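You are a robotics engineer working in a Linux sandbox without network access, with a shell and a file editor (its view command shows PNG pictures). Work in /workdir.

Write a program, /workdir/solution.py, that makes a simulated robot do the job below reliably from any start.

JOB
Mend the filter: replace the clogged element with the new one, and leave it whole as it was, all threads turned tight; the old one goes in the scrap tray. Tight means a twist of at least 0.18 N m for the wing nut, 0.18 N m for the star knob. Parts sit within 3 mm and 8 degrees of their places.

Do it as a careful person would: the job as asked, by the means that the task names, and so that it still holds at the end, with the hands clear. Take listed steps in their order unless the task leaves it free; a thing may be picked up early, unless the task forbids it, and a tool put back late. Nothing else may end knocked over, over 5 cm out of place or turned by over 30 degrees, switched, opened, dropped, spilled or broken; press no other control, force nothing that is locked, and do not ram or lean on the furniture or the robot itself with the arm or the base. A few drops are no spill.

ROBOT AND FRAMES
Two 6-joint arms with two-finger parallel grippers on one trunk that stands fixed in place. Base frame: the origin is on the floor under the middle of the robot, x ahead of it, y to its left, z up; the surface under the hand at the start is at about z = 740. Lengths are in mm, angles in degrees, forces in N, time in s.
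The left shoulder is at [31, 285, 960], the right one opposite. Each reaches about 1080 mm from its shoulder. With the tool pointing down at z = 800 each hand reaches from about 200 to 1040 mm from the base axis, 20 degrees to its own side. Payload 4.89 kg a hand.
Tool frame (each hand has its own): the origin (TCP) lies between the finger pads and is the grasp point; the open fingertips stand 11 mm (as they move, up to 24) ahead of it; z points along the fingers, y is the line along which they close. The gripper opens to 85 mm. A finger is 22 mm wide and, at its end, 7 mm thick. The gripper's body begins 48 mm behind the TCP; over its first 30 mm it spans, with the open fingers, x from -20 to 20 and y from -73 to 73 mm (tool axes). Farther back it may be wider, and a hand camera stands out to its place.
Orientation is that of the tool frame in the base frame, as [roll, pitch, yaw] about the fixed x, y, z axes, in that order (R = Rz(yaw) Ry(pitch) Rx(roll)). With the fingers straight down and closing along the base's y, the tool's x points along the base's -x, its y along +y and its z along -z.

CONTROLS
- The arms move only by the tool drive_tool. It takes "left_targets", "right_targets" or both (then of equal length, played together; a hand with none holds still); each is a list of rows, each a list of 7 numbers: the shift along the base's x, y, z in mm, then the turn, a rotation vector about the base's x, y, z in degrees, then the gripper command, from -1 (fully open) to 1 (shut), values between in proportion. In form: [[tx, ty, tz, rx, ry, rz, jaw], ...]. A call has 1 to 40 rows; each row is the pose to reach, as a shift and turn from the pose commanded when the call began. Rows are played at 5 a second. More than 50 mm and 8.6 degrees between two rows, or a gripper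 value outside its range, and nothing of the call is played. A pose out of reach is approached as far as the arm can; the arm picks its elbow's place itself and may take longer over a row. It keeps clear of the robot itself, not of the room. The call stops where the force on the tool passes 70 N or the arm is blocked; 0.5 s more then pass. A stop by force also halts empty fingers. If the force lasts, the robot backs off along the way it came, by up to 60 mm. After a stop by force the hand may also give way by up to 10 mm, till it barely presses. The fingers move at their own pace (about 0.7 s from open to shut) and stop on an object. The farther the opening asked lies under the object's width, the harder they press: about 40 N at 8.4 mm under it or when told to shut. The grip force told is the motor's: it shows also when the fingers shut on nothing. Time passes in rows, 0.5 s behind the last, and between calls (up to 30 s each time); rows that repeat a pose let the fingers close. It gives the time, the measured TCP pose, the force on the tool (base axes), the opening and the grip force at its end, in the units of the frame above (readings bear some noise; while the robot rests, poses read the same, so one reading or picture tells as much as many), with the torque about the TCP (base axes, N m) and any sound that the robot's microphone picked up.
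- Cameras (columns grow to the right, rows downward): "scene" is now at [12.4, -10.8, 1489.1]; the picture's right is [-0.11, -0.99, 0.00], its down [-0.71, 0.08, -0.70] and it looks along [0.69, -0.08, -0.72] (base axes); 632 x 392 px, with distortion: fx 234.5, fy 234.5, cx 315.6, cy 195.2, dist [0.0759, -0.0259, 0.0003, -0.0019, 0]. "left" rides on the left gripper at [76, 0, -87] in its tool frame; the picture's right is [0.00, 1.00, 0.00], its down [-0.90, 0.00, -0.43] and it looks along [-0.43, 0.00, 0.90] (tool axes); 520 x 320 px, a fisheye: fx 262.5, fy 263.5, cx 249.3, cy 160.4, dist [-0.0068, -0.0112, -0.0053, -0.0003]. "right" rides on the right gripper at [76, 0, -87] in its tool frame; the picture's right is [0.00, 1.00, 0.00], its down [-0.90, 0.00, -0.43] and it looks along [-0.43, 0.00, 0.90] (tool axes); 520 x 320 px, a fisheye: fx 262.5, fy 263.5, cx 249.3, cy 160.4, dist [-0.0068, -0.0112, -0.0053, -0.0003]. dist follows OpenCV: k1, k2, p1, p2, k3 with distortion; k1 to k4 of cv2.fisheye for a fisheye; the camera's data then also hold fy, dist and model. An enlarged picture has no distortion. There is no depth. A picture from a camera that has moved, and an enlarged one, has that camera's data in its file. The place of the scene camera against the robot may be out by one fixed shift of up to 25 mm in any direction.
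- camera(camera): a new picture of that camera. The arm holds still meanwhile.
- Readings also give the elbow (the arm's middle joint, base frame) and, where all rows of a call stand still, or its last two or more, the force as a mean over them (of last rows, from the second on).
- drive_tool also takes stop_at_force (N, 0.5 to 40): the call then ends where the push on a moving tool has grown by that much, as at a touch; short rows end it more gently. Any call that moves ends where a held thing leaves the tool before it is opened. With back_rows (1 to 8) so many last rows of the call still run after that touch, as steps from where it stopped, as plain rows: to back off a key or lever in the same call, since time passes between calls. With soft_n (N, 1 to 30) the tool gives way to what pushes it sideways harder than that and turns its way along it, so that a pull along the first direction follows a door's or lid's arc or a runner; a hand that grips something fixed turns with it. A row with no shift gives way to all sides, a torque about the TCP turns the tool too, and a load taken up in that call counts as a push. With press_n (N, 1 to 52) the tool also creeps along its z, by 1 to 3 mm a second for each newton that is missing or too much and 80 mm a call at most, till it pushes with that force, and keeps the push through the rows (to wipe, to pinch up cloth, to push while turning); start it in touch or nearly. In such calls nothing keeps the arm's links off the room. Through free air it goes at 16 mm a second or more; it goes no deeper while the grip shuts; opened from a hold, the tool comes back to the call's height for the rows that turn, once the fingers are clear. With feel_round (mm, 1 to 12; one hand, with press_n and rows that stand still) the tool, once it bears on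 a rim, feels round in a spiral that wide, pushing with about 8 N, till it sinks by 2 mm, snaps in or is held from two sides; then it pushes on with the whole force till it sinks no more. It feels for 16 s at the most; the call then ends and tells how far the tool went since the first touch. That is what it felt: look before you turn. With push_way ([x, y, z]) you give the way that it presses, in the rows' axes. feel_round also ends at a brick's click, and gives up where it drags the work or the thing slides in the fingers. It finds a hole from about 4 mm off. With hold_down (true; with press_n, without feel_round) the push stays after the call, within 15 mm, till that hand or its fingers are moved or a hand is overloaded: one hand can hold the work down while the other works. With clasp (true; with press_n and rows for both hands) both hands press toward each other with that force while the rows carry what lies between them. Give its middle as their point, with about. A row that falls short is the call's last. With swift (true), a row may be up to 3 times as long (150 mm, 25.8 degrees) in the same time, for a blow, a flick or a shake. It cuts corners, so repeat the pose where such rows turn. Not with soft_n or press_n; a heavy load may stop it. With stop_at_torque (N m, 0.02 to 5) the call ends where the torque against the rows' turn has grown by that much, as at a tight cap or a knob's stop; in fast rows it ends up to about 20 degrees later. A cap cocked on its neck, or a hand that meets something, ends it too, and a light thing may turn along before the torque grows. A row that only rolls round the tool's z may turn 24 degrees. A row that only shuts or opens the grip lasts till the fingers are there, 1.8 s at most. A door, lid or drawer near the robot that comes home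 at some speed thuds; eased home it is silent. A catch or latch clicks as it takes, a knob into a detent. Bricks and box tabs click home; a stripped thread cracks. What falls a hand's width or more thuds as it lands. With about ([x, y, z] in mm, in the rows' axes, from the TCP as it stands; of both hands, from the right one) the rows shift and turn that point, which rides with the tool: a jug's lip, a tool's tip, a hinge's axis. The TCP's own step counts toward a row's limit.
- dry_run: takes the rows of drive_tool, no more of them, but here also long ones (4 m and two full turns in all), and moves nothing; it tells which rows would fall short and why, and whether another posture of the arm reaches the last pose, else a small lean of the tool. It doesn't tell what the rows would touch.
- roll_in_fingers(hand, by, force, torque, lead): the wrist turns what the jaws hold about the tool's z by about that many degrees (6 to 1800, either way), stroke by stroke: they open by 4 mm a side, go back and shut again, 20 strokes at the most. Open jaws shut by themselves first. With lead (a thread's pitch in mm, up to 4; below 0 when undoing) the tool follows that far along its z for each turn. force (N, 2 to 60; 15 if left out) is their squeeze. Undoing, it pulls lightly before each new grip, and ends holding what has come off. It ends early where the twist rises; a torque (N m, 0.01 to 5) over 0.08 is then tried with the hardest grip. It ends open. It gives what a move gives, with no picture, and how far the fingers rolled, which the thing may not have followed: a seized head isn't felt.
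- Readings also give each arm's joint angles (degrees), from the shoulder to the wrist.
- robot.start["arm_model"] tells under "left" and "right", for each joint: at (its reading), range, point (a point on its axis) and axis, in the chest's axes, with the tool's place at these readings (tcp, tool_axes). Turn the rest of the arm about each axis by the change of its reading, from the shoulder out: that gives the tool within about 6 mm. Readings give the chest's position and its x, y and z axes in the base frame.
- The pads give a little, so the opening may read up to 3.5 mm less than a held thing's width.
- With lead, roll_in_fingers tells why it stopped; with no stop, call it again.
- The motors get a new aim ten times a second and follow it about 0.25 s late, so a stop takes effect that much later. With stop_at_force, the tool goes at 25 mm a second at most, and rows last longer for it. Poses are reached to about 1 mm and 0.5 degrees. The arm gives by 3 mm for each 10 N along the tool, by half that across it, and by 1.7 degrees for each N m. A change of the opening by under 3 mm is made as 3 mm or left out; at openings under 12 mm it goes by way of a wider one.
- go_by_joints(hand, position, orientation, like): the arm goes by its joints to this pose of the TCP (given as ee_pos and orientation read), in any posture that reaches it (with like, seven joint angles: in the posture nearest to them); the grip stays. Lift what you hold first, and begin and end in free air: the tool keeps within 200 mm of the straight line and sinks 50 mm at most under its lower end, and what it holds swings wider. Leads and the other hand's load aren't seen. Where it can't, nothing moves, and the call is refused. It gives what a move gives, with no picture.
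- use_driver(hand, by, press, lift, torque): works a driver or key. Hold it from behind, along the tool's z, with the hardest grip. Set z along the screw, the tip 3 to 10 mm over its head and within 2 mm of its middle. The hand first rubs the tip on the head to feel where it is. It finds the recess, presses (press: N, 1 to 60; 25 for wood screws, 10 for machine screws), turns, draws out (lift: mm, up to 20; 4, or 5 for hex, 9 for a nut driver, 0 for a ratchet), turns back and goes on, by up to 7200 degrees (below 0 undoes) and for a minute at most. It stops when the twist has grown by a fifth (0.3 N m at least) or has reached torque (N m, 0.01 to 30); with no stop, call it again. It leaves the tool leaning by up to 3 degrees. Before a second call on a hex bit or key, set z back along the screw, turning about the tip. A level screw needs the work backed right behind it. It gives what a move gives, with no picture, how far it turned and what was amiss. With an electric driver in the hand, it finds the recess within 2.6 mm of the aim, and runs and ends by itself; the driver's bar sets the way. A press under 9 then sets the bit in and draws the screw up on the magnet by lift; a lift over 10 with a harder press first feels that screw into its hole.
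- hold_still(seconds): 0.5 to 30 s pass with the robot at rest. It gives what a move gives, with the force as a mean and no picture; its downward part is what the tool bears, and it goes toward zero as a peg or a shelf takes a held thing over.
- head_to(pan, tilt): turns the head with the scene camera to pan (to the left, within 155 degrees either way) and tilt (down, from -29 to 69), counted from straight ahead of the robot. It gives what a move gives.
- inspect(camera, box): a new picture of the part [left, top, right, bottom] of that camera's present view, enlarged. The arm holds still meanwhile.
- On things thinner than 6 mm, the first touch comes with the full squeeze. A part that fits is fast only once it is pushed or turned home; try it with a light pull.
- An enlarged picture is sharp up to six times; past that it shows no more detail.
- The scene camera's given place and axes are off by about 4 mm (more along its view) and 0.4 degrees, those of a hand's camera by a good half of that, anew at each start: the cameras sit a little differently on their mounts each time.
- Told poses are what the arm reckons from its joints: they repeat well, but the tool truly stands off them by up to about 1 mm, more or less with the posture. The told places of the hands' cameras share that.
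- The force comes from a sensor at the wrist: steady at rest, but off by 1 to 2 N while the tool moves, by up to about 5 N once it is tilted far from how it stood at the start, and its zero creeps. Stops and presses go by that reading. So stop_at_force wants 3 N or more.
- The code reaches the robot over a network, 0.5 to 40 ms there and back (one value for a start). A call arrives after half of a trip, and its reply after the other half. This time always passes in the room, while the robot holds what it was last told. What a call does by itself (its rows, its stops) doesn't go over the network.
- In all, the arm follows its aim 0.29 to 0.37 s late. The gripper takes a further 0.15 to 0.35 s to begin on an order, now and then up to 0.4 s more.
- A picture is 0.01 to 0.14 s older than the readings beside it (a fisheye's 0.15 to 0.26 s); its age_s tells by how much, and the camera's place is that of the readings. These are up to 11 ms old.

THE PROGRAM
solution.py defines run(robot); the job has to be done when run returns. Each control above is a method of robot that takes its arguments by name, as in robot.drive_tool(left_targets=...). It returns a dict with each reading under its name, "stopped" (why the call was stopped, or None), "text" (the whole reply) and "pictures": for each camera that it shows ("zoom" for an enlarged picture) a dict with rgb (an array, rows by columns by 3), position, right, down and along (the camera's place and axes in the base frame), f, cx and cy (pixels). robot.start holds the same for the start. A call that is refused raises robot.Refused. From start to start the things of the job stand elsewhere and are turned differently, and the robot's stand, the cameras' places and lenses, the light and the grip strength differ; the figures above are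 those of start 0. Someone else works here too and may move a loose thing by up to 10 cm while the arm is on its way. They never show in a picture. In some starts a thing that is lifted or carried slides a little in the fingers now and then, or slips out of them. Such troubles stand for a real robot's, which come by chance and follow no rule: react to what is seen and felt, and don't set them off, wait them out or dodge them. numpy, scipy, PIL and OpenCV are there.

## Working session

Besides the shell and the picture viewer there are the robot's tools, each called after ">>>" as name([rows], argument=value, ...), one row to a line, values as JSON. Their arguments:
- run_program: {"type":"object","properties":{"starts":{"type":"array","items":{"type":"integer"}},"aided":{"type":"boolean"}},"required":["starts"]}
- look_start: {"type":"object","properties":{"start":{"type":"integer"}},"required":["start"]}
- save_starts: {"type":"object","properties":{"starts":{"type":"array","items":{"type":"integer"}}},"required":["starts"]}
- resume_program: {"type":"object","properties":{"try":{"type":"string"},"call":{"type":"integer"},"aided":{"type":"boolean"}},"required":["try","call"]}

Start 0 reads:
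time_s: 0.0
left_ee_pos: [530.9, 179.9, 1178.4]
left_orientation: [180.0, 0.0, -180.0]
left_force: [0.0, 0.2, 0.2]
left_wrist_torque: [-0.03, 0.01, 0.0]
left_width: 85.2
left_grasp_force: 0.1
left_joint angles: [12.3, 2.8, 0.0, 81.9, 84.7, 90.0, 12.3]
left_elbow: [79.1, 409.1, 1383.8]
right_ee_pos: [569.5, -416.6, 1173.0]
right_orientation: [180.0, 0.0, -180.0]
right_force: [-0.1, -0.2, -0.2]
right_wrist_torque: [0.02, 0.0, 0.0]
right_width: 85.2
right_grasp_force: 0.0
right_joint angles: [-14.9, 0.1, 0.0, 85.5, 85.6, 90.0, -14.9]
right_elbow: [63.0, -412.9, 1385.1]
chest position: [0.0, 0.1, 959.8]
chest axes: [[1.0, 0.0, 0.0], [0.0, 1.0, 0.0], [0.0, 0.0, 1.0]]
head pan, tilt: [-6.3, 45.8]
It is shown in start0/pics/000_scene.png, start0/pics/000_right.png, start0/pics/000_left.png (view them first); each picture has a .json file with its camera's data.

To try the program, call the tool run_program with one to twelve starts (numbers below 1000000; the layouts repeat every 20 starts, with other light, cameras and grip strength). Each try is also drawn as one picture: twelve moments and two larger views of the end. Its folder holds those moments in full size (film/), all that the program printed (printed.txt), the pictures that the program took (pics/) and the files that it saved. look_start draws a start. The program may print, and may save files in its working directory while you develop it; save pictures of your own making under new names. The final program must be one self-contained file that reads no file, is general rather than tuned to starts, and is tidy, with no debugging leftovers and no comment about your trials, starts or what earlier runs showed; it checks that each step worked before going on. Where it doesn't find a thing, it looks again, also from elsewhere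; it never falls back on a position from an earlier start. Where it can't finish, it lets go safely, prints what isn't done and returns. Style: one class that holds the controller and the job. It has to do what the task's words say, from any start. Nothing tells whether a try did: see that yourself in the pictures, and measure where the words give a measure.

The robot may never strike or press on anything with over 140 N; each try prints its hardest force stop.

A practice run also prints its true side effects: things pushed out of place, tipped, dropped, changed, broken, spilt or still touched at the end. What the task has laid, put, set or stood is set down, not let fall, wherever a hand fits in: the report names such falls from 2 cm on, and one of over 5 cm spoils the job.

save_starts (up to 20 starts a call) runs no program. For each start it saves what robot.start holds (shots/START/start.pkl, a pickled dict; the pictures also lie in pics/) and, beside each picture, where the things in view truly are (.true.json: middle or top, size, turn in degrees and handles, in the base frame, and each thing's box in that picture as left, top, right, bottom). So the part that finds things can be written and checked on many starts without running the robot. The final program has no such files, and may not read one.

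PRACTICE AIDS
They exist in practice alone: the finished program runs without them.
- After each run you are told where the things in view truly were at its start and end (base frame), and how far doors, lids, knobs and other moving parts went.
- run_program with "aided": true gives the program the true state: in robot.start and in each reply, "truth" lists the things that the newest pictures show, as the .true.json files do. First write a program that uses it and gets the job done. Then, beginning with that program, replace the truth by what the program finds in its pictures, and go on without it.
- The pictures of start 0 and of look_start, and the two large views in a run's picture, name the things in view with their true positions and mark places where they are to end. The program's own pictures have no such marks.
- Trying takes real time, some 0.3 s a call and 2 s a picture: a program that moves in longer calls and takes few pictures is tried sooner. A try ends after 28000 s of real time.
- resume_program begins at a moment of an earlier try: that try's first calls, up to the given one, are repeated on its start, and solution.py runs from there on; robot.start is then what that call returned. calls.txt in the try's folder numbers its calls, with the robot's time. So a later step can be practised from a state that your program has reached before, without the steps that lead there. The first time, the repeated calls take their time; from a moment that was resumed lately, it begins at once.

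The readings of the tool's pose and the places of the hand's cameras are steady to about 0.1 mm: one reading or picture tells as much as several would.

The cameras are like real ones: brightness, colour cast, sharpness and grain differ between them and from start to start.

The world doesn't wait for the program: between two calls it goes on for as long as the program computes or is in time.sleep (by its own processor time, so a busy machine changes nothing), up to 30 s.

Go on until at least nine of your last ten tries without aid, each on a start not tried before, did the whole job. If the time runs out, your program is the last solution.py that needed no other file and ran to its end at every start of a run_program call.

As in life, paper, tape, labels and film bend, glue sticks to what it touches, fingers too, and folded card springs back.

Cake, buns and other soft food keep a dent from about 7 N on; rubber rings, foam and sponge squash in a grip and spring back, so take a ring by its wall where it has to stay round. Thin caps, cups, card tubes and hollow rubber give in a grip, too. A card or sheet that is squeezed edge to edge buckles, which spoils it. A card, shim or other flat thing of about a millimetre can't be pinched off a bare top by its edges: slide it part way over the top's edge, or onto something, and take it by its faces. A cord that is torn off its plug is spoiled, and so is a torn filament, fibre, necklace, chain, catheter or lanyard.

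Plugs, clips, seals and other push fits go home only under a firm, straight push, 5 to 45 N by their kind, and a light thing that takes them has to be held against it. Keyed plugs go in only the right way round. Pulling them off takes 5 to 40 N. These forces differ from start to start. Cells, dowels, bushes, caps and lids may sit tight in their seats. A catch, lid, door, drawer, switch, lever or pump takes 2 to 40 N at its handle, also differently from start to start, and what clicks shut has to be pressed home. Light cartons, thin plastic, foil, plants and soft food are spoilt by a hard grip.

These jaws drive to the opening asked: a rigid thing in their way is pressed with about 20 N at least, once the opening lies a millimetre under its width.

```bash
cd /workdir; ls -laR . | head -50; cat start0/pics/*.json; nproc; free -g; python3 -c "import cv2, scipy, numpy; print(cv2.__version__, scipy.__version__, numpy.__version__)"
```

```text
.:
total 16
drwxr-xr-x  4 agent agent 4096 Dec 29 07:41 .
drwxr-xr-x 22 root  root  4096 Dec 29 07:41 ..
drwxr-xr-x  2 agent agent 4096 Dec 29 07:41 pics
drwxr-xr-x  3 agent agent 4096 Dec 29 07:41 start0

./pics:
total 8
drwxr-xr-x 2 agent agent 4096 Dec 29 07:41 .
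drwxr-xr-x 4 agent agent 4096 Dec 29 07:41 ..

./start0:
total 12
drwxr-xr-x 3 agent agent 4096 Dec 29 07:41 .
drwxr-xr-x 4 agent agent 4096 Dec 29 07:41 ..
drwxr-xr-x 2 agent agent 4096 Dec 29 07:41 pics

./start0/pics:
total 840
drwxr-xr-x 2 agent agent   4096 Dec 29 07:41 .
drwxr-xr-x 3 agent agent   4096 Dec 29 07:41 ..
-rw-r--r-- 1 agent agent    271 Jan  1  1970 000_left.json
-rw-r--r-- 1 agent agent 208470 Jan  1  1970 000_left.png
-rw-r--r-- 1 agent agent    273 Jan  1  1970 000_right.json
-rw-r--r-- 1 agent agent 246757 Jan  1  1970 000_right.png
-rw-r--r-- 1 agent agent    274 Jan  1  1970 000_scene.json
-rw-r--r-- 1 agent agent 378122 Jan  1  1970 000_scene.png
{"position": [455.4, 179.8, 1265.1], "right": [-0.0013, 1.0, -0.0003], "down": [0.9034, 0.0013, 0.429], "along": [0.429, 0.0004, -0.9034], "f": 262.5, "cx": 249.3, "cy": 160.4, "fy": 263.5, "dist": [-0.0068, -0.0112, -0.0053, -0.0003], "model": "fisheye", "age_s": 0.229}{"position": [495.0, -415.4, 1259.3], "right": [-0.0016, 1.0, 0.0005], "down": [0.9032, 0.0013, 0.4292], "along": [0.4292, 0.0011, -0.9032], "f": 262.5, "cx": 249.3, "cy": 160.4, "fy": 263.5, "dist": [-0.0068, -0.0112, -0.0053, -0.0003], "model": "fisheye", "age_s": 0.217}{"position": [12.4, -10.8, 1489.1], "right": [-0.1089, -0.9941, 0.0], "down": [-0.7123, 0.0781, -0.6975], "along": [0.6933, -0.076, -0.7166], "f": 234.5, "cx": 315.6, "cy": 195.2, "fy": 234.5, "dist": [0.0759, -0.0259, 0.0003, -0.0019, 0], "model": "radial", "age_s": 0.086}2
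               total        used        free      shared  buff/cache   available
Mem:               3           0           3           0           0           3
Swap:              0           0           0
4.12.0 1.16.1 2.3.5
```

View /workdir/start0/pics/000_scene.png

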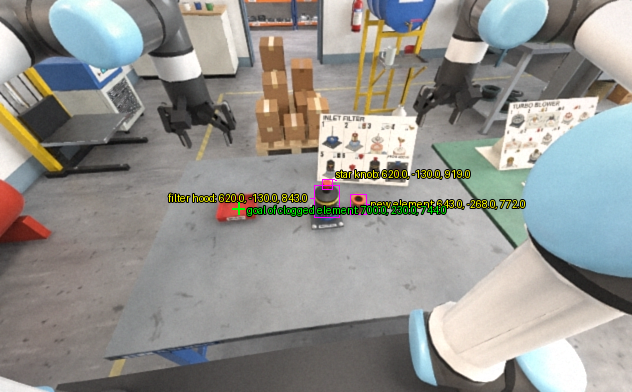

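View /workdir/start0/pics/000_right.png

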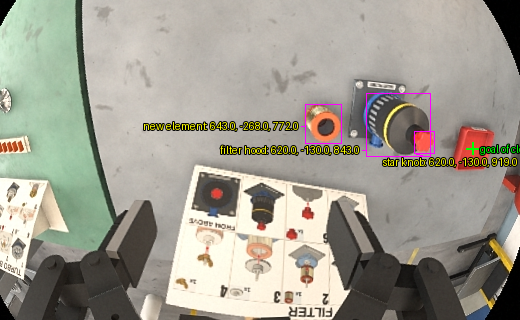

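View /workdir/start0/pics/000_left.png

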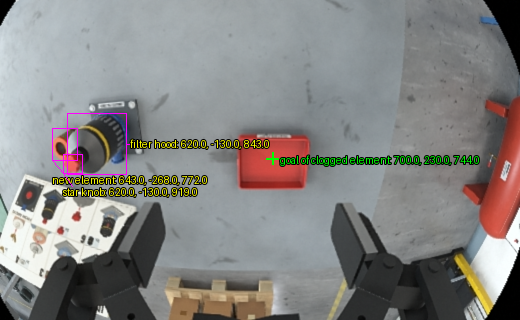

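>>> save_starts(starts=[0,1,2,3,4,5,6,7,8,9,10,11,12,13,14,15,16,17,18,19])

```text
shots/0: start.pkl, pics/000_scene.true.json, pics/000_right.true.json, pics/000_left.true.json
shots/1: start.pkl, pics/000_scene.true.json, pics/000_right.true.json, pics/000_left.true.json
shots/2: start.pkl, pics/000_scene.true.json, pics/000_right.true.json, pics/000_left.true.json
shots/3: start.pkl, pics/000_scene.true.json, pics/000_right.true.json, pics/000_left.true.json
shots/4: start.pkl, pics/000_scene.true.json, pics/000_right.true.json, pics/000_left.true.json
shots/5: start.pkl, pics/000_scene.true.json, pics/000_right.true.json, pics/000_left.true.json
shots/6: start.pkl, pics/000_scene.true.json, pics/000_right.true.json, pics/000_left.true.json
shots/7: start.pkl, pics/000_scene.true.json, pics/000_right.true.json, pics/000_left.true.json
shots/8: start.pkl, pics/000_scene.true.json, pics/000_right.true.json, pics/000_left.true.json
shots/9: start.pkl, pics/000_scene.true.json, pics/000_right.true.json, pics/000_left.true.json
shots/10: start.pkl, pics/000_scene.true.json, pics/000_right.true.json, pics/000_left.true.json
shots/11: start.pkl, pics/000_scene.true.json, pics/000_right.true.json, pics/000_left.true.json
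shots/12: start.pkl, pics/000_scene.true.json, pics/000_right.true.json, pics/000_left.true.json
shots/13: start.pkl, pics/000_scene.true.json, pics/000_right.true.json, pics/000_left.true.json
shots/14: start.pkl, pics/000_scene.true.json, pics/000_right.true.json, pics/000_left.true.json
shots/15: start.pkl, pics/000_scene.true.json, pics/000_right.true.json, pics/000_left.true.json
shots/16: start.pkl, pics/000_scene.true.json, pics/000_right.true.json, pics/000_left.true.json
shots/17: start.pkl, pics/000_scene.true.json, pics/000_right.true.json, pics/000_left.true.json
shots/18: start.pkl, pics/000_scene.true.json, pics/000_right.true.json, pics/000_left.true.json
shots/19: start.pkl, pics/000_scene.true.json, pics/000_right.true.json, pics/000_left.true.json
```

```bash
cd /workdir; ls -R shots | head -30; cat shots/0/pics/*.true.json 2>/dev/null || find shots/0 -name '*.true.json' -exec cat {} \;
```

```text
shots:
0
1
10
11
12
13
14
15
16
17
18
19
2
3
4
5
6
7
8
9

shots/0:
pics
start.pkl

shots/0/pics:
000_left.json
000_left.png
000_left.true.json
{"time_s": 0.0, "things": [{"name": "new element", "centre": [643.0, -268.0, 772.0], "size": [58.0, 58.0, 64.0], "yaw": 146.0, "tilt": 0, "foot_top_z": [740.0, 804.0], "box": [52, 128, 77, 160]}, {"name": "filter hood", "centre": [620.0, -130.0, 843.0], "size": [90.0, 90.0, 126.0], "yaw": -90.0, "tilt": 0, "foot_top_z": [780.0, 906.0], "handles": [[620.0, -130.0, 898.0]], "box": [67, 113, 126, 174]}, {"name": "star knob", "centre": [620.0, -130.0, 919.0], "size": [36.0, 33.0, 26.0], "yaw": -90.0, "tilt": 0, "foot_top_z": [906.0, 932.0], "box": [63, 154, 82, 173]}, {"name": "scrap", "top": [700.0, 230.0, 744.0], "size": [142.0, 112.0], "yaw": -90.0}]}{"time_s": 0.0, "things": [{"name": "new element", "centre": [643.0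, -268.0, 772.0], "size": [58.0, 58.0, 64.0], "yaw": 146.0, "tilt": 0, "foot_top_z": [740.0, 804.0], "box": [305, 104, 341, 143]}, {"name": "filter hood", "centre": [620.0, -130.0, 843.0], "size": [90.0, 90.0, 126.0], "yaw": -90.0, "tilt": 0, "foot_top_z": [780.0, 906.0], "handles": [[620.0, -130.0, 898.0]], "box": [366, 93, 430, 156]}, {"name": "star knob", "centre": [620.0, -130.0, 919.0], "size": [36.0, 33.0, 26.0], "yaw": -90.0, "tilt": 0, "foot_top_z": [906.0, 932.0], "box": [414, 131, 434, 153]}, {"name": "scrap", "top": [700.0, 230.0, 744.0], "size": [142.0, 112.0], "yaw": -90.0}]}{"time_s": 0.0, "things": [{"name": "new element", "centre": [643.0, -268.0, 772.0], "size": [58.0, 58.0, 64.0], "yaw": 146.0, "tilt": 0, "foot_top_z": [740.0, 804.0], "box": [350, 194, 366, 214]}, {"name": "filter hood", "centre": [620.0, -130.0, 843.0], "size": [90.0, 90.0, 126.0], "yaw": -90.0, "tilt": 0, "foot_top_z": [780.0, 906.0], "handles": [[620.0, -130.0, 898.0]], "box": [314, 185, 339, 217]}, {"name": "star knob", "centre": [620.0, -130.0, 919.0], "size": [36.0, 33.0, 26.0], "yaw": -90.0, "tilt": 0, "foot_top_z": [906.0, 932.0], "box": [322, 179, 332, 189]}, {"name": "scrap", "top": [700.0, 230.0, 744.0], "size": [142.0, 112.0], "yaw": -90.0}]}
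```

```bash
cd /workdir; cat > summ.py <<'E'
import json,pickle,glob,numpy as np
from PIL import Image
for s in range(20):
    st=pickle.load(open(f'shots/{s}/start.pkl','rb'))
    th={}
    for f in glob.glob(f'shots/{s}/pics/*.true.json'):
        for t in json.load(open(f))['things']: th[t['name']]=t
    print(s,st['left_ee_pos'],st['right_ee_pos'],st['left_orientation'],st['right_orientation'],st.get('head pan, tilt'))
    for n,t in th.items(): print('   ',n,{k:v for k,v in t.items() if k not in('name','box')})
st=pickle.load(open('shots/0/start.pkl','rb'))
for k,v in st.items():
    if k!='pictures': print(k,':',v)
print({k:{a:(b if a!='rgb' else b.shape) for a,b in v.items()} for k,v in st['pictures'].items()})
for part in range(2):
  W=Image.new('RGB',(632*3,392*4))
  for i,s in enumerate(range(part*10,part*10+10)):
    st=pickle.load(open(f'shots/{s}/start.pkl','rb'))
    W.paste(Image.fromarray(st['pictures']['scene']['rgb']),(632*(i%3),392*(i//3)))
  W.save(f'pics/all_scene{part}.png')
E
python3 summ.py
```

```text
0 [530.9, 179.9, 1178.4] [569.5, -416.6, 1173.0] [180.0, 0.0, -180.0] [180.0, 0.0, -180.0] [-6.3, 45.8]
    new element {'centre': [643.0, -268.0, 772.0], 'size': [58.0, 58.0, 64.0], 'yaw': 146.0, 'tilt': 0, 'foot_top_z': [740.0, 804.0]}
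    filter hood {'centre': [620.0, -130.0, 843.0], 'size': [90.0, 90.0, 126.0], 'yaw': -90.0, 'tilt': 0, 'foot_top_z': [780.0, 906.0], 'handles': [[620.0, -130.0, 898.0]]}
    star knob {'centre': [620.0, -130.0, 919.0], 'size': [36.0, 33.0, 26.0], 'yaw': -90.0, 'tilt': 0, 'foot_top_z': [906.0, 932.0]}
    scrap {'top': [700.0, 230.0, 744.0], 'size': [142.0, 112.0], 'yaw': -90.0}
1 [530.8, 180.8, 1161.2] [493.4, -266.0, 1199.0] [-180.0, 0.0, -180.0] [179.9, 0.1, 180.0] [-3.9, 47.0]
    new element {'centre': [634.0, -236.0, 772.0], 'size': [58.0, 58.0, 64.0], 'yaw': -144.0, 'tilt': 0, 'foot_top_z': [740.0, 804.0]}
    filter hood {'centre': [620.0, -80.0, 843.0], 'size': [90.0, 90.0, 126.0], 'yaw': -90.0, 'tilt': 0, 'foot_top_z': [780.0, 906.0], 'handles': [[620.0, -80.0, 898.0]]}
    star knob {'centre': [620.0, -80.0, 919.0], 'size': [36.0, 33.0, 26.0], 'yaw': -90.0, 'tilt': 0, 'foot_top_z': [906.0, 932.0]}
    scrap {'top': [700.0, 280.0, 744.0], 'size': [142.0, 112.0], 'yaw': -90.0}
2 [479.2, 290.1, 1114.9] [462.7, -104.3, 1203.5] [180.0, -0.1, -179.8] [179.9, 0.1, 180.0] [4.4, 42.0]
    new element {'centre': [763.0, -249.0, 772.0], 'size': [58.0, 58.0, 64.0], 'yaw': -66.0, 'tilt': 0, 'foot_top_z': [740.0, 804.0]}
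    filter hood {'centre': [720.0, 70.0, 843.0], 'size': [90.0, 90.0, 126.0], 'yaw': -90.0, 'tilt': 0, 'foot_top_z': [780.0, 906.0], 'handles': [[720.0, 70.0, 898.0]]}
    star knob {'centre': [720.0, 70.0, 919.0], 'size': [36.0, 33.0, 26.0], 'yaw': -90.0, 'tilt': 0, 'foot_top_z': [906.0, 932.0]}
    scrap {'top': [800.0, 430.0, 744.0], 'size': [142.0, 112.0], 'yaw': -90.0}
3 [495.7, 260.3, 1197.3] [499.7, -254.4, 1198.6] [179.9, -0.2, 179.9] [-180.0, 0.0, -180.0] [9.2, 47.8]
    new element {'centre': [665.0, -200.0, 772.0], 'size': [58.0, 58.0, 64.0], 'yaw': 91.0, 'tilt': 0, 'foot_top_z': [740.0, 804.0]}
    filter hood {'centre': [620.0, -30.0, 843.0], 'size': [90.0, 90.0, 126.0], 'yaw': -90.0, 'tilt': 0, 'foot_top_z': [780.0, 906.0], 'handles': [[620.0, -30.0, 898.0]]}
    star knob {'centre': [620.0, -30.0, 919.0], 'size': [36.0, 33.0, 26.0], 'yaw': -90.0, 'tilt': 0, 'foot_top_z': [906.0, 932.0]}
    scrap {'top': [700.0, 330.0, 744.0], 'size': [142.0, 112.0], 'yaw': -90.0}
4 [575.5, 298.2, 1185.8] [526.3, -193.9, 1140.0] [180.0, 0.0, -180.0] [-180.0, 0.0, -180.0] [-4.9, 44.4]
    new element {'centre': [671.0, 304.0, 772.0], 'size': [58.0, 58.0, 64.0], 'yaw': -136.0, 'tilt': 0, 'foot_top_z': [740.0, 804.0]}
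    filter hood {'centre': [780.0, 30.0, 843.0], 'size': [90.0, 90.0, 126.0], 'yaw': 90.0, 'tilt': 0, 'foot_top_z': [780.0, 906.0], 'handles': [[780.0, 30.0, 898.0]]}
    star knob {'centre': [780.0, 30.0, 919.0], 'size': [36.0, 33.0, 26.0], 'yaw': 90.0, 'tilt': 0, 'foot_top_z': [906.0, 932.0]}
    scrap {'top': [700.0, -330.0, 744.0], 'size': [142.0, 112.0], 'yaw': 90.0}
    leaflet {'centre': [489.0, 287.0, 873.0], 'size': [420.0, 193.0, 265.0], 'yaw': 94.0, 'tilt': 0, 'foot_top_z': [740.0, 1005.0]}
    scrap tray {'centre': [700.0, -330.0, 755.0], 'size': [150.0, 120.0, 30.0], 'yaw': 90.0, 'tilt': 0, 'foot_top_z': [740.0, 770.0]}
5 [508.6, 236.0, 1180.4] [559.1, -224.3, 1159.4] [-179.9, -0.1, -179.9] [180.0, 0.0, -180.0] [-1.3, 44.7]
    new element {'centre': [627.0, -263.0, 772.0], 'size': [58.0, 58.0, 64.0], 'yaw': -169.0, 'tilt': 0, 'foot_top_z': [740.0, 804.0]}
    filter hood {'centre': [670.0, 20.0, 843.0], 'size': [90.0, 90.0, 126.0], 'yaw': -90.0, 'tilt': 0, 'foot_top_z': [780.0, 906.0], 'handles': [[670.0, 20.0, 898.0]]}
    star knob {'centre': [670.0, 20.0, 919.0], 'size': [36.0, 33.0, 26.0], 'yaw': -90.0, 'tilt': 0, 'foot_top_z': [906.0, 932.0]}
    scrap {'top': [750.0, 380.0, 744.0], 'size': [142.0, 112.0], 'yaw': -90.0}
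6 [631.5, 342.6, 1119.6] [534.4, -168.8, 1165.4] [180.0, 0.0, 180.0] [-180.0, 0.0, 180.0] [24.4, 33.4]
    new element {'centre': [727.0, -138.0, 772.0], 'size': [58.0, 58.0, 64.0], 'yaw': -59.0, 'tilt': 0, 'foot_top_z': [740.0, 804.0]}
    filter hood {'centre': [670.0, 20.0, 843.0], 'size': [90.0, 90.0, 126.0], 'yaw': -90.0, 'tilt': 0, 'foot_top_z': [780.0, 906.0], 'handles': [[670.0, 20.0, 898.0]]}
    star knob {'centre': [670.0, 20.0, 919.0], 'size': [36.0, 33.0, 26.0], 'yaw': -90.0, 'tilt': 0, 'foot_top_z': [906.0, 932.0]}
    scrap {'top': [750.0, 380.0, 744.0], 'size': [142.0, 112.0], 'yaw': -90.0}
    scrap tray {'centre': [750.0, 380.0, 755.0], 'size': [150.0, 120.0, 30.0], 'yaw': -90.0, 'tilt': 0, 'foot_top_z': [740.0, 770.0]}
7 [549.9, 105.2, 1117.8] [449.6, -334.6, 1214.6] [180.0, 0.0, -180.0] [180.0, 0.0, -180.0] [-3.3, 46.0]
    new element {'centre': [609.0, -360.0, 772.0], 'size': [58.0, 58.0, 64.0], 'yaw': -112.0, 'tilt': 0, 'foot_top_z': [740.0, 804.0]}
    filter hood {'centre': [670.0, -130.0, 843.0], 'size': [90.0, 90.0, 126.0], 'yaw': -90.0, 'tilt': 0, 'foot_top_z': [780.0, 906.0], 'handles': [[670.0, -130.0, 898.0]]}
    star knob {'centre': [670.0, -130.0, 919.0], 'size': [36.0, 33.0, 26.0], 'yaw': -90.0, 'tilt': 0, 'foot_top_z': [906.0, 932.0]}
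    scrap {'top': [750.0, 230.0, 744.0], 'size': [142.0, 112.0], 'yaw': -90.0}
    scrap tray {'centre': [750.0, 230.0, 755.0], 'size': [150.0, 120.0, 30.0], 'yaw': -90.0, 'tilt': 0, 'foot_top_z': [740.0, 770.0]}
8 [546.7, 123.3, 1149.9] [476.7, -295.2, 1202.3] [180.0, 0.0, -180.0] [-180.0, 0.0, -180.0] [-11.2, 46.3]
    new element {'centre': [585.0, -451.0, 772.0], 'size': [58.0, 58.0, 64.0], 'yaw': 20.0, 'tilt': 0, 'foot_top_z': [740.0, 804.0]}
    filter hood {'centre': [620.0, -130.0, 843.0], 'size': [90.0, 90.0, 126.0], 'yaw': -90.0, 'tilt': 0, 'foot_top_z': [780.0, 906.0], 'handles': [[620.0, -130.0, 898.0]]}
    star knob {'centre': [620.0, -130.0, 919.0], 'size': [36.0, 33.0, 26.0], 'yaw': -90.0, 'tilt': 0, 'foot_top_z': [906.0, 932.0]}
    scrap {'top': [700.0, 230.0, 744.0], 'size': [142.0, 112.0], 'yaw': -90.0}
    scrap tray {'centre': [700.0, 230.0, 755.0], 'size': [150.0, 120.0, 30.0], 'yaw': -90.0, 'tilt': 0, 'foot_top_z': [740.0, 770.0]}
9 [497.8, 257.9, 1108.3] [528.9, -185.0, 1141.4] [-180.0, 0.0, 179.9] [-180.0, 0.0, 180.0] [-4.9, 41.7]
    new element {'centre': [818.0, 309.0, 772.0], 'size': [58.0, 58.0, 64.0], 'yaw': 63.0, 'tilt': 0, 'foot_top_z': [740.0, 804.0]}
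    filter hood {'centre': [780.0, 30.0, 843.0], 'size': [90.0, 90.0, 126.0], 'yaw': 90.0, 'tilt': 0, 'foot_top_z': [780.0, 906.0], 'handles': [[780.0, 30.0, 898.0]]}
    star knob {'centre': [780.0, 30.0, 919.0], 'size': [36.0, 33.0, 26.0], 'yaw': 90.0, 'tilt': 0, 'foot_top_z': [906.0, 932.0]}
    scrap {'top': [700.0, -330.0, 744.0], 'size': [142.0, 112.0], 'yaw': 90.0}
    leaflet {'centre': [542.0, 291.0, 873.0], 'size': [420.0, 193.0, 265.0], 'yaw': 92.0, 'tilt': 0, 'foot_top_z': [740.0, 1005.0]}
10 [491.4, 269.9, 1154.3] [508.6, -235.5, 1194.6] [-180.0, 0.1, 180.0] [-179.9, -0.1, -180.0] [-3.6, 48.0]
    new element {'centre': [678.0, -368.0, 772.0], 'size': [58.0, 58.0, 64.0], 'yaw': -105.0, 'tilt': 0, 'foot_top_z': [740.0, 804.0]}
    filter hood {'centre': [620.0, 20.0, 843.0], 'size': [90.0, 90.0, 126.0], 'yaw': -90.0, 'tilt': 0, 'foot_top_z': [780.0, 906.0], 'handles': [[620.0, 20.0, 898.0]]}
    star knob {'centre': [620.0, 20.0, 919.0], 'size': [36.0, 33.0, 26.0], 'yaw': -90.0, 'tilt': 0, 'foot_top_z': [906.0, 932.0]}
    scrap {'top': [700.0, 380.0, 744.0], 'size': [142.0, 112.0], 'yaw': -90.0}
11 [634.1, 373.4, 1139.2] [523.9, -198.9, 1121.1] [180.0, 0.0, 180.0] [179.9, 0.0, 180.0] [1.4, 47.5]
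    new element {'centre': [549.0, -233.0, 772.0], 'size': [58.0, 58.0, 64.0], 'yaw': -99.0, 'tilt': 0, 'foot_top_z': [740.0, 804.0]}
    filter hood {'centre': [620.0, 20.0, 843.0], 'size': [90.0, 90.0, 126.0], 'yaw': -90.0, 'tilt': 0, 'foot_top_z': [780.0, 906.0], 'handles': [[620.0, 20.0, 898.0]]}
    star knob {'centre': [620.0, 20.0, 919.0], 'size': [36.0, 33.0, 26.0], 'yaw': -90.0, 'tilt': 0, 'foot_top_z': [906.0, 932.0]}
    scrap {'top': [700.0, 380.0, 744.0], 'size': [142.0, 112.0], 'yaw': -90.0}
    scrap tray {'centre': [700.0, 380.0, 755.0], 'size': [150.0, 120.0, 30.0], 'yaw': -90.0, 'tilt': 0, 'foot_top_z': [740.0, 770.0]}
    leaflet {'centre': [859.0, -250.0, 873.0], 'size': [420.0, 193.0, 265.0], 'yaw': -83.0, 'tilt': 0, 'foot_top_z': [740.0, 1005.0]}
12 [494.8, 262.3, 1199.0] [530.9, -178.9, 1131.1] [-180.0, 0.0, 180.0] [180.0, 0.0, 180.0] [2.2, 41.5]
    new element {'centre': [673.0, 204.0, 772.0], 'size': [58.0, 58.0, 64.0], 'yaw': -8.0, 'tilt': 0, 'foot_top_z': [740.0, 804.0]}
    filter hood {'centre': [830.0, 180.0, 843.0], 'size': [90.0, 90.0, 126.0], 'yaw': 90.0, 'tilt': 0, 'foot_top_z': [780.0, 906.0], 'handles': [[830.0, 180.0, 898.0]]}
    star knob {'centre': [830.0, 180.0, 919.0], 'size': [36.0, 33.0, 26.0], 'yaw': 90.0, 'tilt': 0, 'foot_top_z': [906.0, 932.0]}
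    scrap {'top': [750.0, -180.0, 744.0], 'size': [142.0, 112.0], 'yaw': 90.0}
    scrap tray {'centre': [750.0, -180.0, 755.0], 'size': [150.0, 120.0, 30.0], 'yaw': 90.0, 'tilt': 0, 'foot_top_z': [740.0, 770.0]}
13 [571.2, 359.4, 1179.9] [545.2, -130.2, 1112.7] [-180.0, 0.0, -180.0] [-180.0, 0.0, 180.0] [13.1, 43.8]
    new element {'centre': [821.0, -87.0, 772.0], 'size': [58.0, 58.0, 64.0], 'yaw': 157.0, 'tilt': 0, 'foot_top_z': [740.0, 804.0]}
    filter hood {'centre': [720.0, 20.0, 843.0], 'size': [90.0, 90.0, 126.0], 'yaw': -90.0, 'tilt': 0, 'foot_top_z': [780.0, 906.0], 'handles': [[720.0, 20.0, 898.0]]}
    star knob {'centre': [720.0, 20.0, 919.0], 'size': [36.0, 33.0, 26.0], 'yaw': -90.0, 'tilt': 0, 'foot_top_z': [906.0, 932.0]}
    scrap {'top': [800.0, 380.0, 744.0], 'size': [142.0, 112.0], 'yaw': -90.0}
14 [504.4, 244.7, 1197.7] [516.4, -220.2, 1216.2] [180.0, 0.0, 180.0] [-179.9, 0.0, 180.0] [2.4, 41.8]
    new element {'centre': [792.0, 276.0, 772.0], 'size': [58.0, 58.0, 64.0], 'yaw': -162.0, 'tilt': 0, 'foot_top_z': [740.0, 804.0]}
    filter hood {'centre': [830.0, 80.0, 843.0], 'size': [90.0, 90.0, 126.0], 'yaw': 90.0, 'tilt': 0, 'foot_top_z': [780.0, 906.0], 'handles': [[830.0, 80.0, 898.0]]}
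    star knob {'centre': [830.0, 80.0, 919.0], 'size': [36.0, 33.0, 26.0], 'yaw': 90.0, 'tilt': 0, 'foot_top_z': [906.0, 932.0]}
    scrap {'top': [750.0, -280.0, 744.0], 'size': [142.0, 112.0], 'yaw': 90.0}
    leaflet {'centre': [523.0, 209.0, 873.0], 'size': [420.0, 193.0, 265.0], 'yaw': 85.0, 'tilt': 0, 'foot_top_z': [740.0, 1005.0]}
15 [467.2, 81.1, 1148.7] [614.4, -444.7, 1161.0] [-180.0, 0.0, 180.0] [180.0, 0.0, 180.0] [1.6, 46.5]
    new element {'centre': [640.0, -257.0, 772.0], 'size': [58.0, 58.0, 64.0], 'yaw': 60.0, 'tilt': 0, 'foot_top_z': [740.0, 804.0]}
    filter hood {'centre': [620.0, -130.0, 843.0], 'size': [90.0, 90.0, 126.0], 'yaw': -90.0, 'tilt': 0, 'foot_top_z': [780.0, 906.0], 'handles': [[620.0, -130.0, 898.0]]}
    star knob {'centre': [620.0, -130.0, 919.0], 'size': [36.0, 33.0, 26.0], 'yaw': -90.0, 'tilt': 0, 'foot_top_z': [906.0, 932.0]}
    scrap {'top': [700.0, 230.0, 744.0], 'size': [142.0, 112.0], 'yaw': -90.0}
    leaflet {'centre': [815.0, -346.0, 873.0], 'size': [420.0, 193.0, 265.0], 'yaw': -92.0, 'tilt': 0, 'foot_top_z': [740.0, 1005.0]}
16 [528.7, 186.2, 1129.8] [457.9, -126.6, 1199.4] [-180.0, 0.0, -180.0] [-180.0, 0.2, 180.0] [2.1, 46.2]
    new element {'centre': [749.0, -325.0, 772.0], 'size': [58.0, 58.0, 64.0], 'yaw': -105.0, 'tilt': 0, 'foot_top_z': [740.0, 804.0]}
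    filter hood {'centre': [620.0, 20.0, 843.0], 'size': [90.0, 90.0, 126.0], 'yaw': -90.0, 'tilt': 0, 'foot_top_z': [780.0, 906.0], 'handles': [[620.0, 20.0, 898.0]]}
    star knob {'centre': [620.0, 20.0, 919.0], 'size': [36.0, 33.0, 26.0], 'yaw': -90.0, 'tilt': 0, 'foot_top_z': [906.0, 932.0]}
    scrap {'top': [700.0, 380.0, 744.0], 'size': [142.0, 112.0], 'yaw': -90.0}
17 [525.7, 194.6, 1197.4] [470.1, -305.5, 1216.3] [-180.0, 0.0, 180.0] [179.9, 0.0, -180.0] [-1.7, 42.0]
    new element {'centre': [729.0, -375.0, 772.0], 'size': [58.0, 58.0, 64.0], 'yaw': -63.0, 'tilt': 0, 'foot_top_z': [740.0, 804.0]}
    filter hood {'centre': [720.0, -80.0, 843.0], 'size': [90.0, 90.0, 126.0], 'yaw': -90.0, 'tilt': 0, 'foot_top_z': [780.0, 906.0], 'handles': [[720.0, -80.0, 898.0]]}
    star knob {'centre': [720.0, -80.0, 919.0], 'size': [36.0, 33.0, 26.0], 'yaw': -90.0, 'tilt': 0, 'foot_top_z': [906.0, 932.0]}
    scrap {'top': [800.0, 280.0, 744.0], 'size': [142.0, 112.0], 'yaw': -90.0}
18 [582.2, 251.6, 1145.6] [567.1, -261.0, 1161.0] [180.0, 0.0, 180.0] [-180.0, 0.0, 179.9] [-16.0, 28.3]
    new element {'centre': [835.0, 291.0, 772.0], 'size': [58.0, 58.0, 64.0], 'yaw': 57.0, 'tilt': 0, 'foot_top_z': [740.0, 804.0]}
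    filter hood {'centre': [830.0, 80.0, 843.0], 'size': [90.0, 90.0, 126.0], 'yaw': 90.0, 'tilt': 0, 'foot_top_z': [780.0, 906.0], 'handles': [[830.0, 80.0, 898.0]]}
    star knob {'centre': [830.0, 80.0, 919.0], 'size': [36.0, 33.0, 26.0], 'yaw': 90.0, 'tilt': 0, 'foot_top_z': [906.0, 932.0]}
    scrap {'top': [750.0, -280.0, 744.0], 'size': [142.0, 112.0], 'yaw': 90.0}
    leaflet {'centre': [567.0, 328.0, 873.0], 'size': [420.0, 193.0, 265.0], 'yaw': 80.0, 'tilt': 0, 'foot_top_z': [740.0, 1005.0]}
19 [519.8, 209.4, 1158.9] [455.6, -132.8, 1212.8] [180.0, 0.1, 180.0] [-180.0, 0.0, -180.0] [-3.5, 44.9]
    new element {'centre': [654.0, -371.0, 772.0], 'size': [58.0, 58.0, 64.0], 'yaw': 24.0, 'tilt': 0, 'foot_top_z': [740.0, 804.0]}
    filter hood {'centre': [670.0, 20.0, 843.0], 'size': [90.0, 90.0, 126.0], 'yaw': -90.0, 'tilt': 0, 'foot_top_z': [780.0, 906.0], 'handles': [[670.0, 20.0, 898.0]]}
    star knob {'centre': [670.0, 20.0, 919.0], 'size': [36.0, 33.0, 26.0], 'yaw': -90.0, 'tilt': 0, 'foot_top_z': [906.0, 932.0]}
    scrap {'top': [750.0, 380.0, 744.0], 'size': [142.0, 112.0], 'yaw': -90.0}
stopped : None
text : time_s: 0.0
left_ee_pos: [530.9, 179.9, 1178.4]
left_orientation: [180.0, 0.0, -180.0]
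left_force: [0.0, 0.2, 0.2]
left_wrist_torque: [-0.03, 0.01, 0.0]
left_width: 85.2
left_grasp_force: 0.1
left_joint angles: [12.3, 2.8, 0.0, 81.9, 84.7, 90.0, 12.3]
left_elbow: [79.1, 409.1, 1383.8]
right_ee_pos: [569.5, -416.6, 1173.0]
right_orientation: [180.0, 0.0, -180.0]
right_force: [-0.1, -0.2, -0.2]
right_wrist_torque: [0.02, 0.0, 0.0]
right_width: 85.2
right_grasp_force: 0.0
right_joint angles: [-14.9, 0.1, 0.0, 85.5, 85.6, 90.0, -14.9]
right_elbow: [63.0, -412.9, 1385.1]
chest position: [0.0, 0.1, 959.8]
chest axes: [[1.0, 0.0, 0.0], [0.0, 1.0, 0.0], [0.0, 0.0, 1.0]]
head pan, tilt: [-6.3, 45.8]
time_s : 0.0
left_ee_pos : [530.9, 179.9, 1178.4]
left_orientation : [180.0, 0.0, -180.0]
left_force : [0.0, 0.2, 0.2]
left_wrist_torque : [-0.03, 0.01, 0.0]
left_width : 85.2
left_grasp_force : 0.1
left_joint angles : [12.3, 2.8, 0.0, 81.9, 84.7, 90.0, 12.3]
left_elbow : [79.1, 409.1, 1383.8]
right_ee_pos : [569.5, -416.6, 1173.0]
right_orientation : [180.0, 0.0, -180.0]
right_force : [-0.1, -0.2, -0.2]
right_wrist_torque : [0.02, 0.0, 0.0]
right_width : 85.2
right_grasp_force : 0.0
right_joint angles : [-14.9, 0.1, 0.0, 85.5, 85.6, 90.0, -14.9]
right_elbow : [63.0, -412.9, 1385.1]
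chest position : [0.0, 0.1, 959.8]
chest axes : [[1.0, 0.0, 0.0], [0.0, 1.0, 0.0], [0.0, 0.0, 1.0]]
head pan, tilt : [-6.3, 45.8]
arm_model : {'left': {'at': [12.33, 2.84, 0.01, 81.89, 84.7, 90.0, 12.33], 'range': [[-170.0, 170.0], [-95.0, 112.0], [0.0, 0.0], [2.0, 164.0], [-66.0, 273.0], [-170.0, 170.0], [-175.0, 175.0]], 'point': [[60.0, 420.0, 0.0], [30.5, 285.2, 0.0], [30.5, 285.2, 0.0], [79.1, 408.7, 424.5], [460.4, 325.3, 460.5], [433.3, 201.3, 460.5], [530.9, 179.9, 360.5]], 'axis': [[0.0, 0.0, -1.0], [0.2135, 0.9769, 0.0], [0.0, 0.0, 0.0], [0.2135, 0.9769, 0.0], [-0.2135, -0.9769, 0.0], [0.9769, -0.2135, -0.0005], [0.0005, 0.0, 1.0]], 'slides': [False, False, False, False, False, False, False], 'tcp': [530.9, 179.9, 218.4], 'tool_axes': [[-1.0, -0.0001, 0.0005], [-0.0001, 1.0, 0.0], [-0.0005, 0.0, -1.0]]}, 'right': {'at': [-14.88, 0.11, 0.0, 85.5, 85.59, 89.97, -14.91], 'range': [[-170.0, 170.0], [-95.0, 112.0], [0.0, 0.0], [2.0, 164.0], [-66.0, 273.0], [-170.0, 170.0], [-175.0, 175.0]], 'point': [[60.0, -420.0, 0.0], [95.4, -286.6, 0.0], [95.4, -286.6, 0.0], [62.6, -413.5, 425.0], [440.4, -513.8, 455.0], [473.0, -391.1, 455.0], [569.6, -416.7, 354.9]], 'axis': [[0.0, 0.0, 1.0], [0.2568, 0.9665, 0.0], [0.0, 0.0, 0.0], [0.2568, 0.9665, 0.0], [-0.2568, -0.9665, 0.0], [-0.9665, 0.2568, 0.0004], [-0.0003, 0.0005, -1.0]], 'slides': [False, False, False, False, False, False, False], 'tcp': [569.5, -416.6, 212.9], 'tool_axes': [[-1.0, -0.0006, 0.0003], [-0.0006, 1.0, 0.0005], [-0.0003, 0.0005, -1.0]]}}
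{'scene': {'position': array([  12.4,  -10.8, 1489.1]), 'right': array([-0.1089, -0.9941,  0.    ]), 'down': array([-0.7123,  0.0781, -0.6975]), 'along': array([ 0.6933, -0.076 , -0.7166]), 'f': 234.5, 'cx': 315.6, 'cy': 195.2, 'fy': 234.5, 'dist': array([ 0.0759, -0.0259,  0.0003, -0.0019,  0.    ]), 'model': 'radial', 'age_s': 0.086, 'rgb': (392, 632, 3)}, 'right': {'position': array([ 495. , -415.4, 1259.3]), 'right': array([-1.6e-03,  1.0e+00,  5.0e-04]), 'down': array([0.9032, 0.0013, 0.4292]), 'along': array([ 0.4292,  0.0011, -0.9032]), 'f': 262.5, 'cx': 249.3, 'cy': 160.4, 'fy': 263.5, 'dist': array([-0.0068, -0.0112, -0.0053, -0.0003]), 'model': 'fisheye', 'age_s': 0.217, 'rgb': (320, 520, 3)}, 'left': {'position': array([ 455.4,  179.8, 1265.1]), 'right': array([-1.3e-03,  1.0e+00, -3.0e-04]), 'down': array([0.9034, 0.0013, 0.429 ]), 'along': array([ 4.290e-01,  4.000e-04, -9.034e-01]), 'f': 262.5, 'cx': 249.3, 'cy': 160.4, 'fy': 263.5, 'dist': array([-0.0068, -0.0112, -0.0053, -0.0003]), 'model': 'fisheye', 'age_s': 0.229, 'rgb': (320, 520, 3)}}
```

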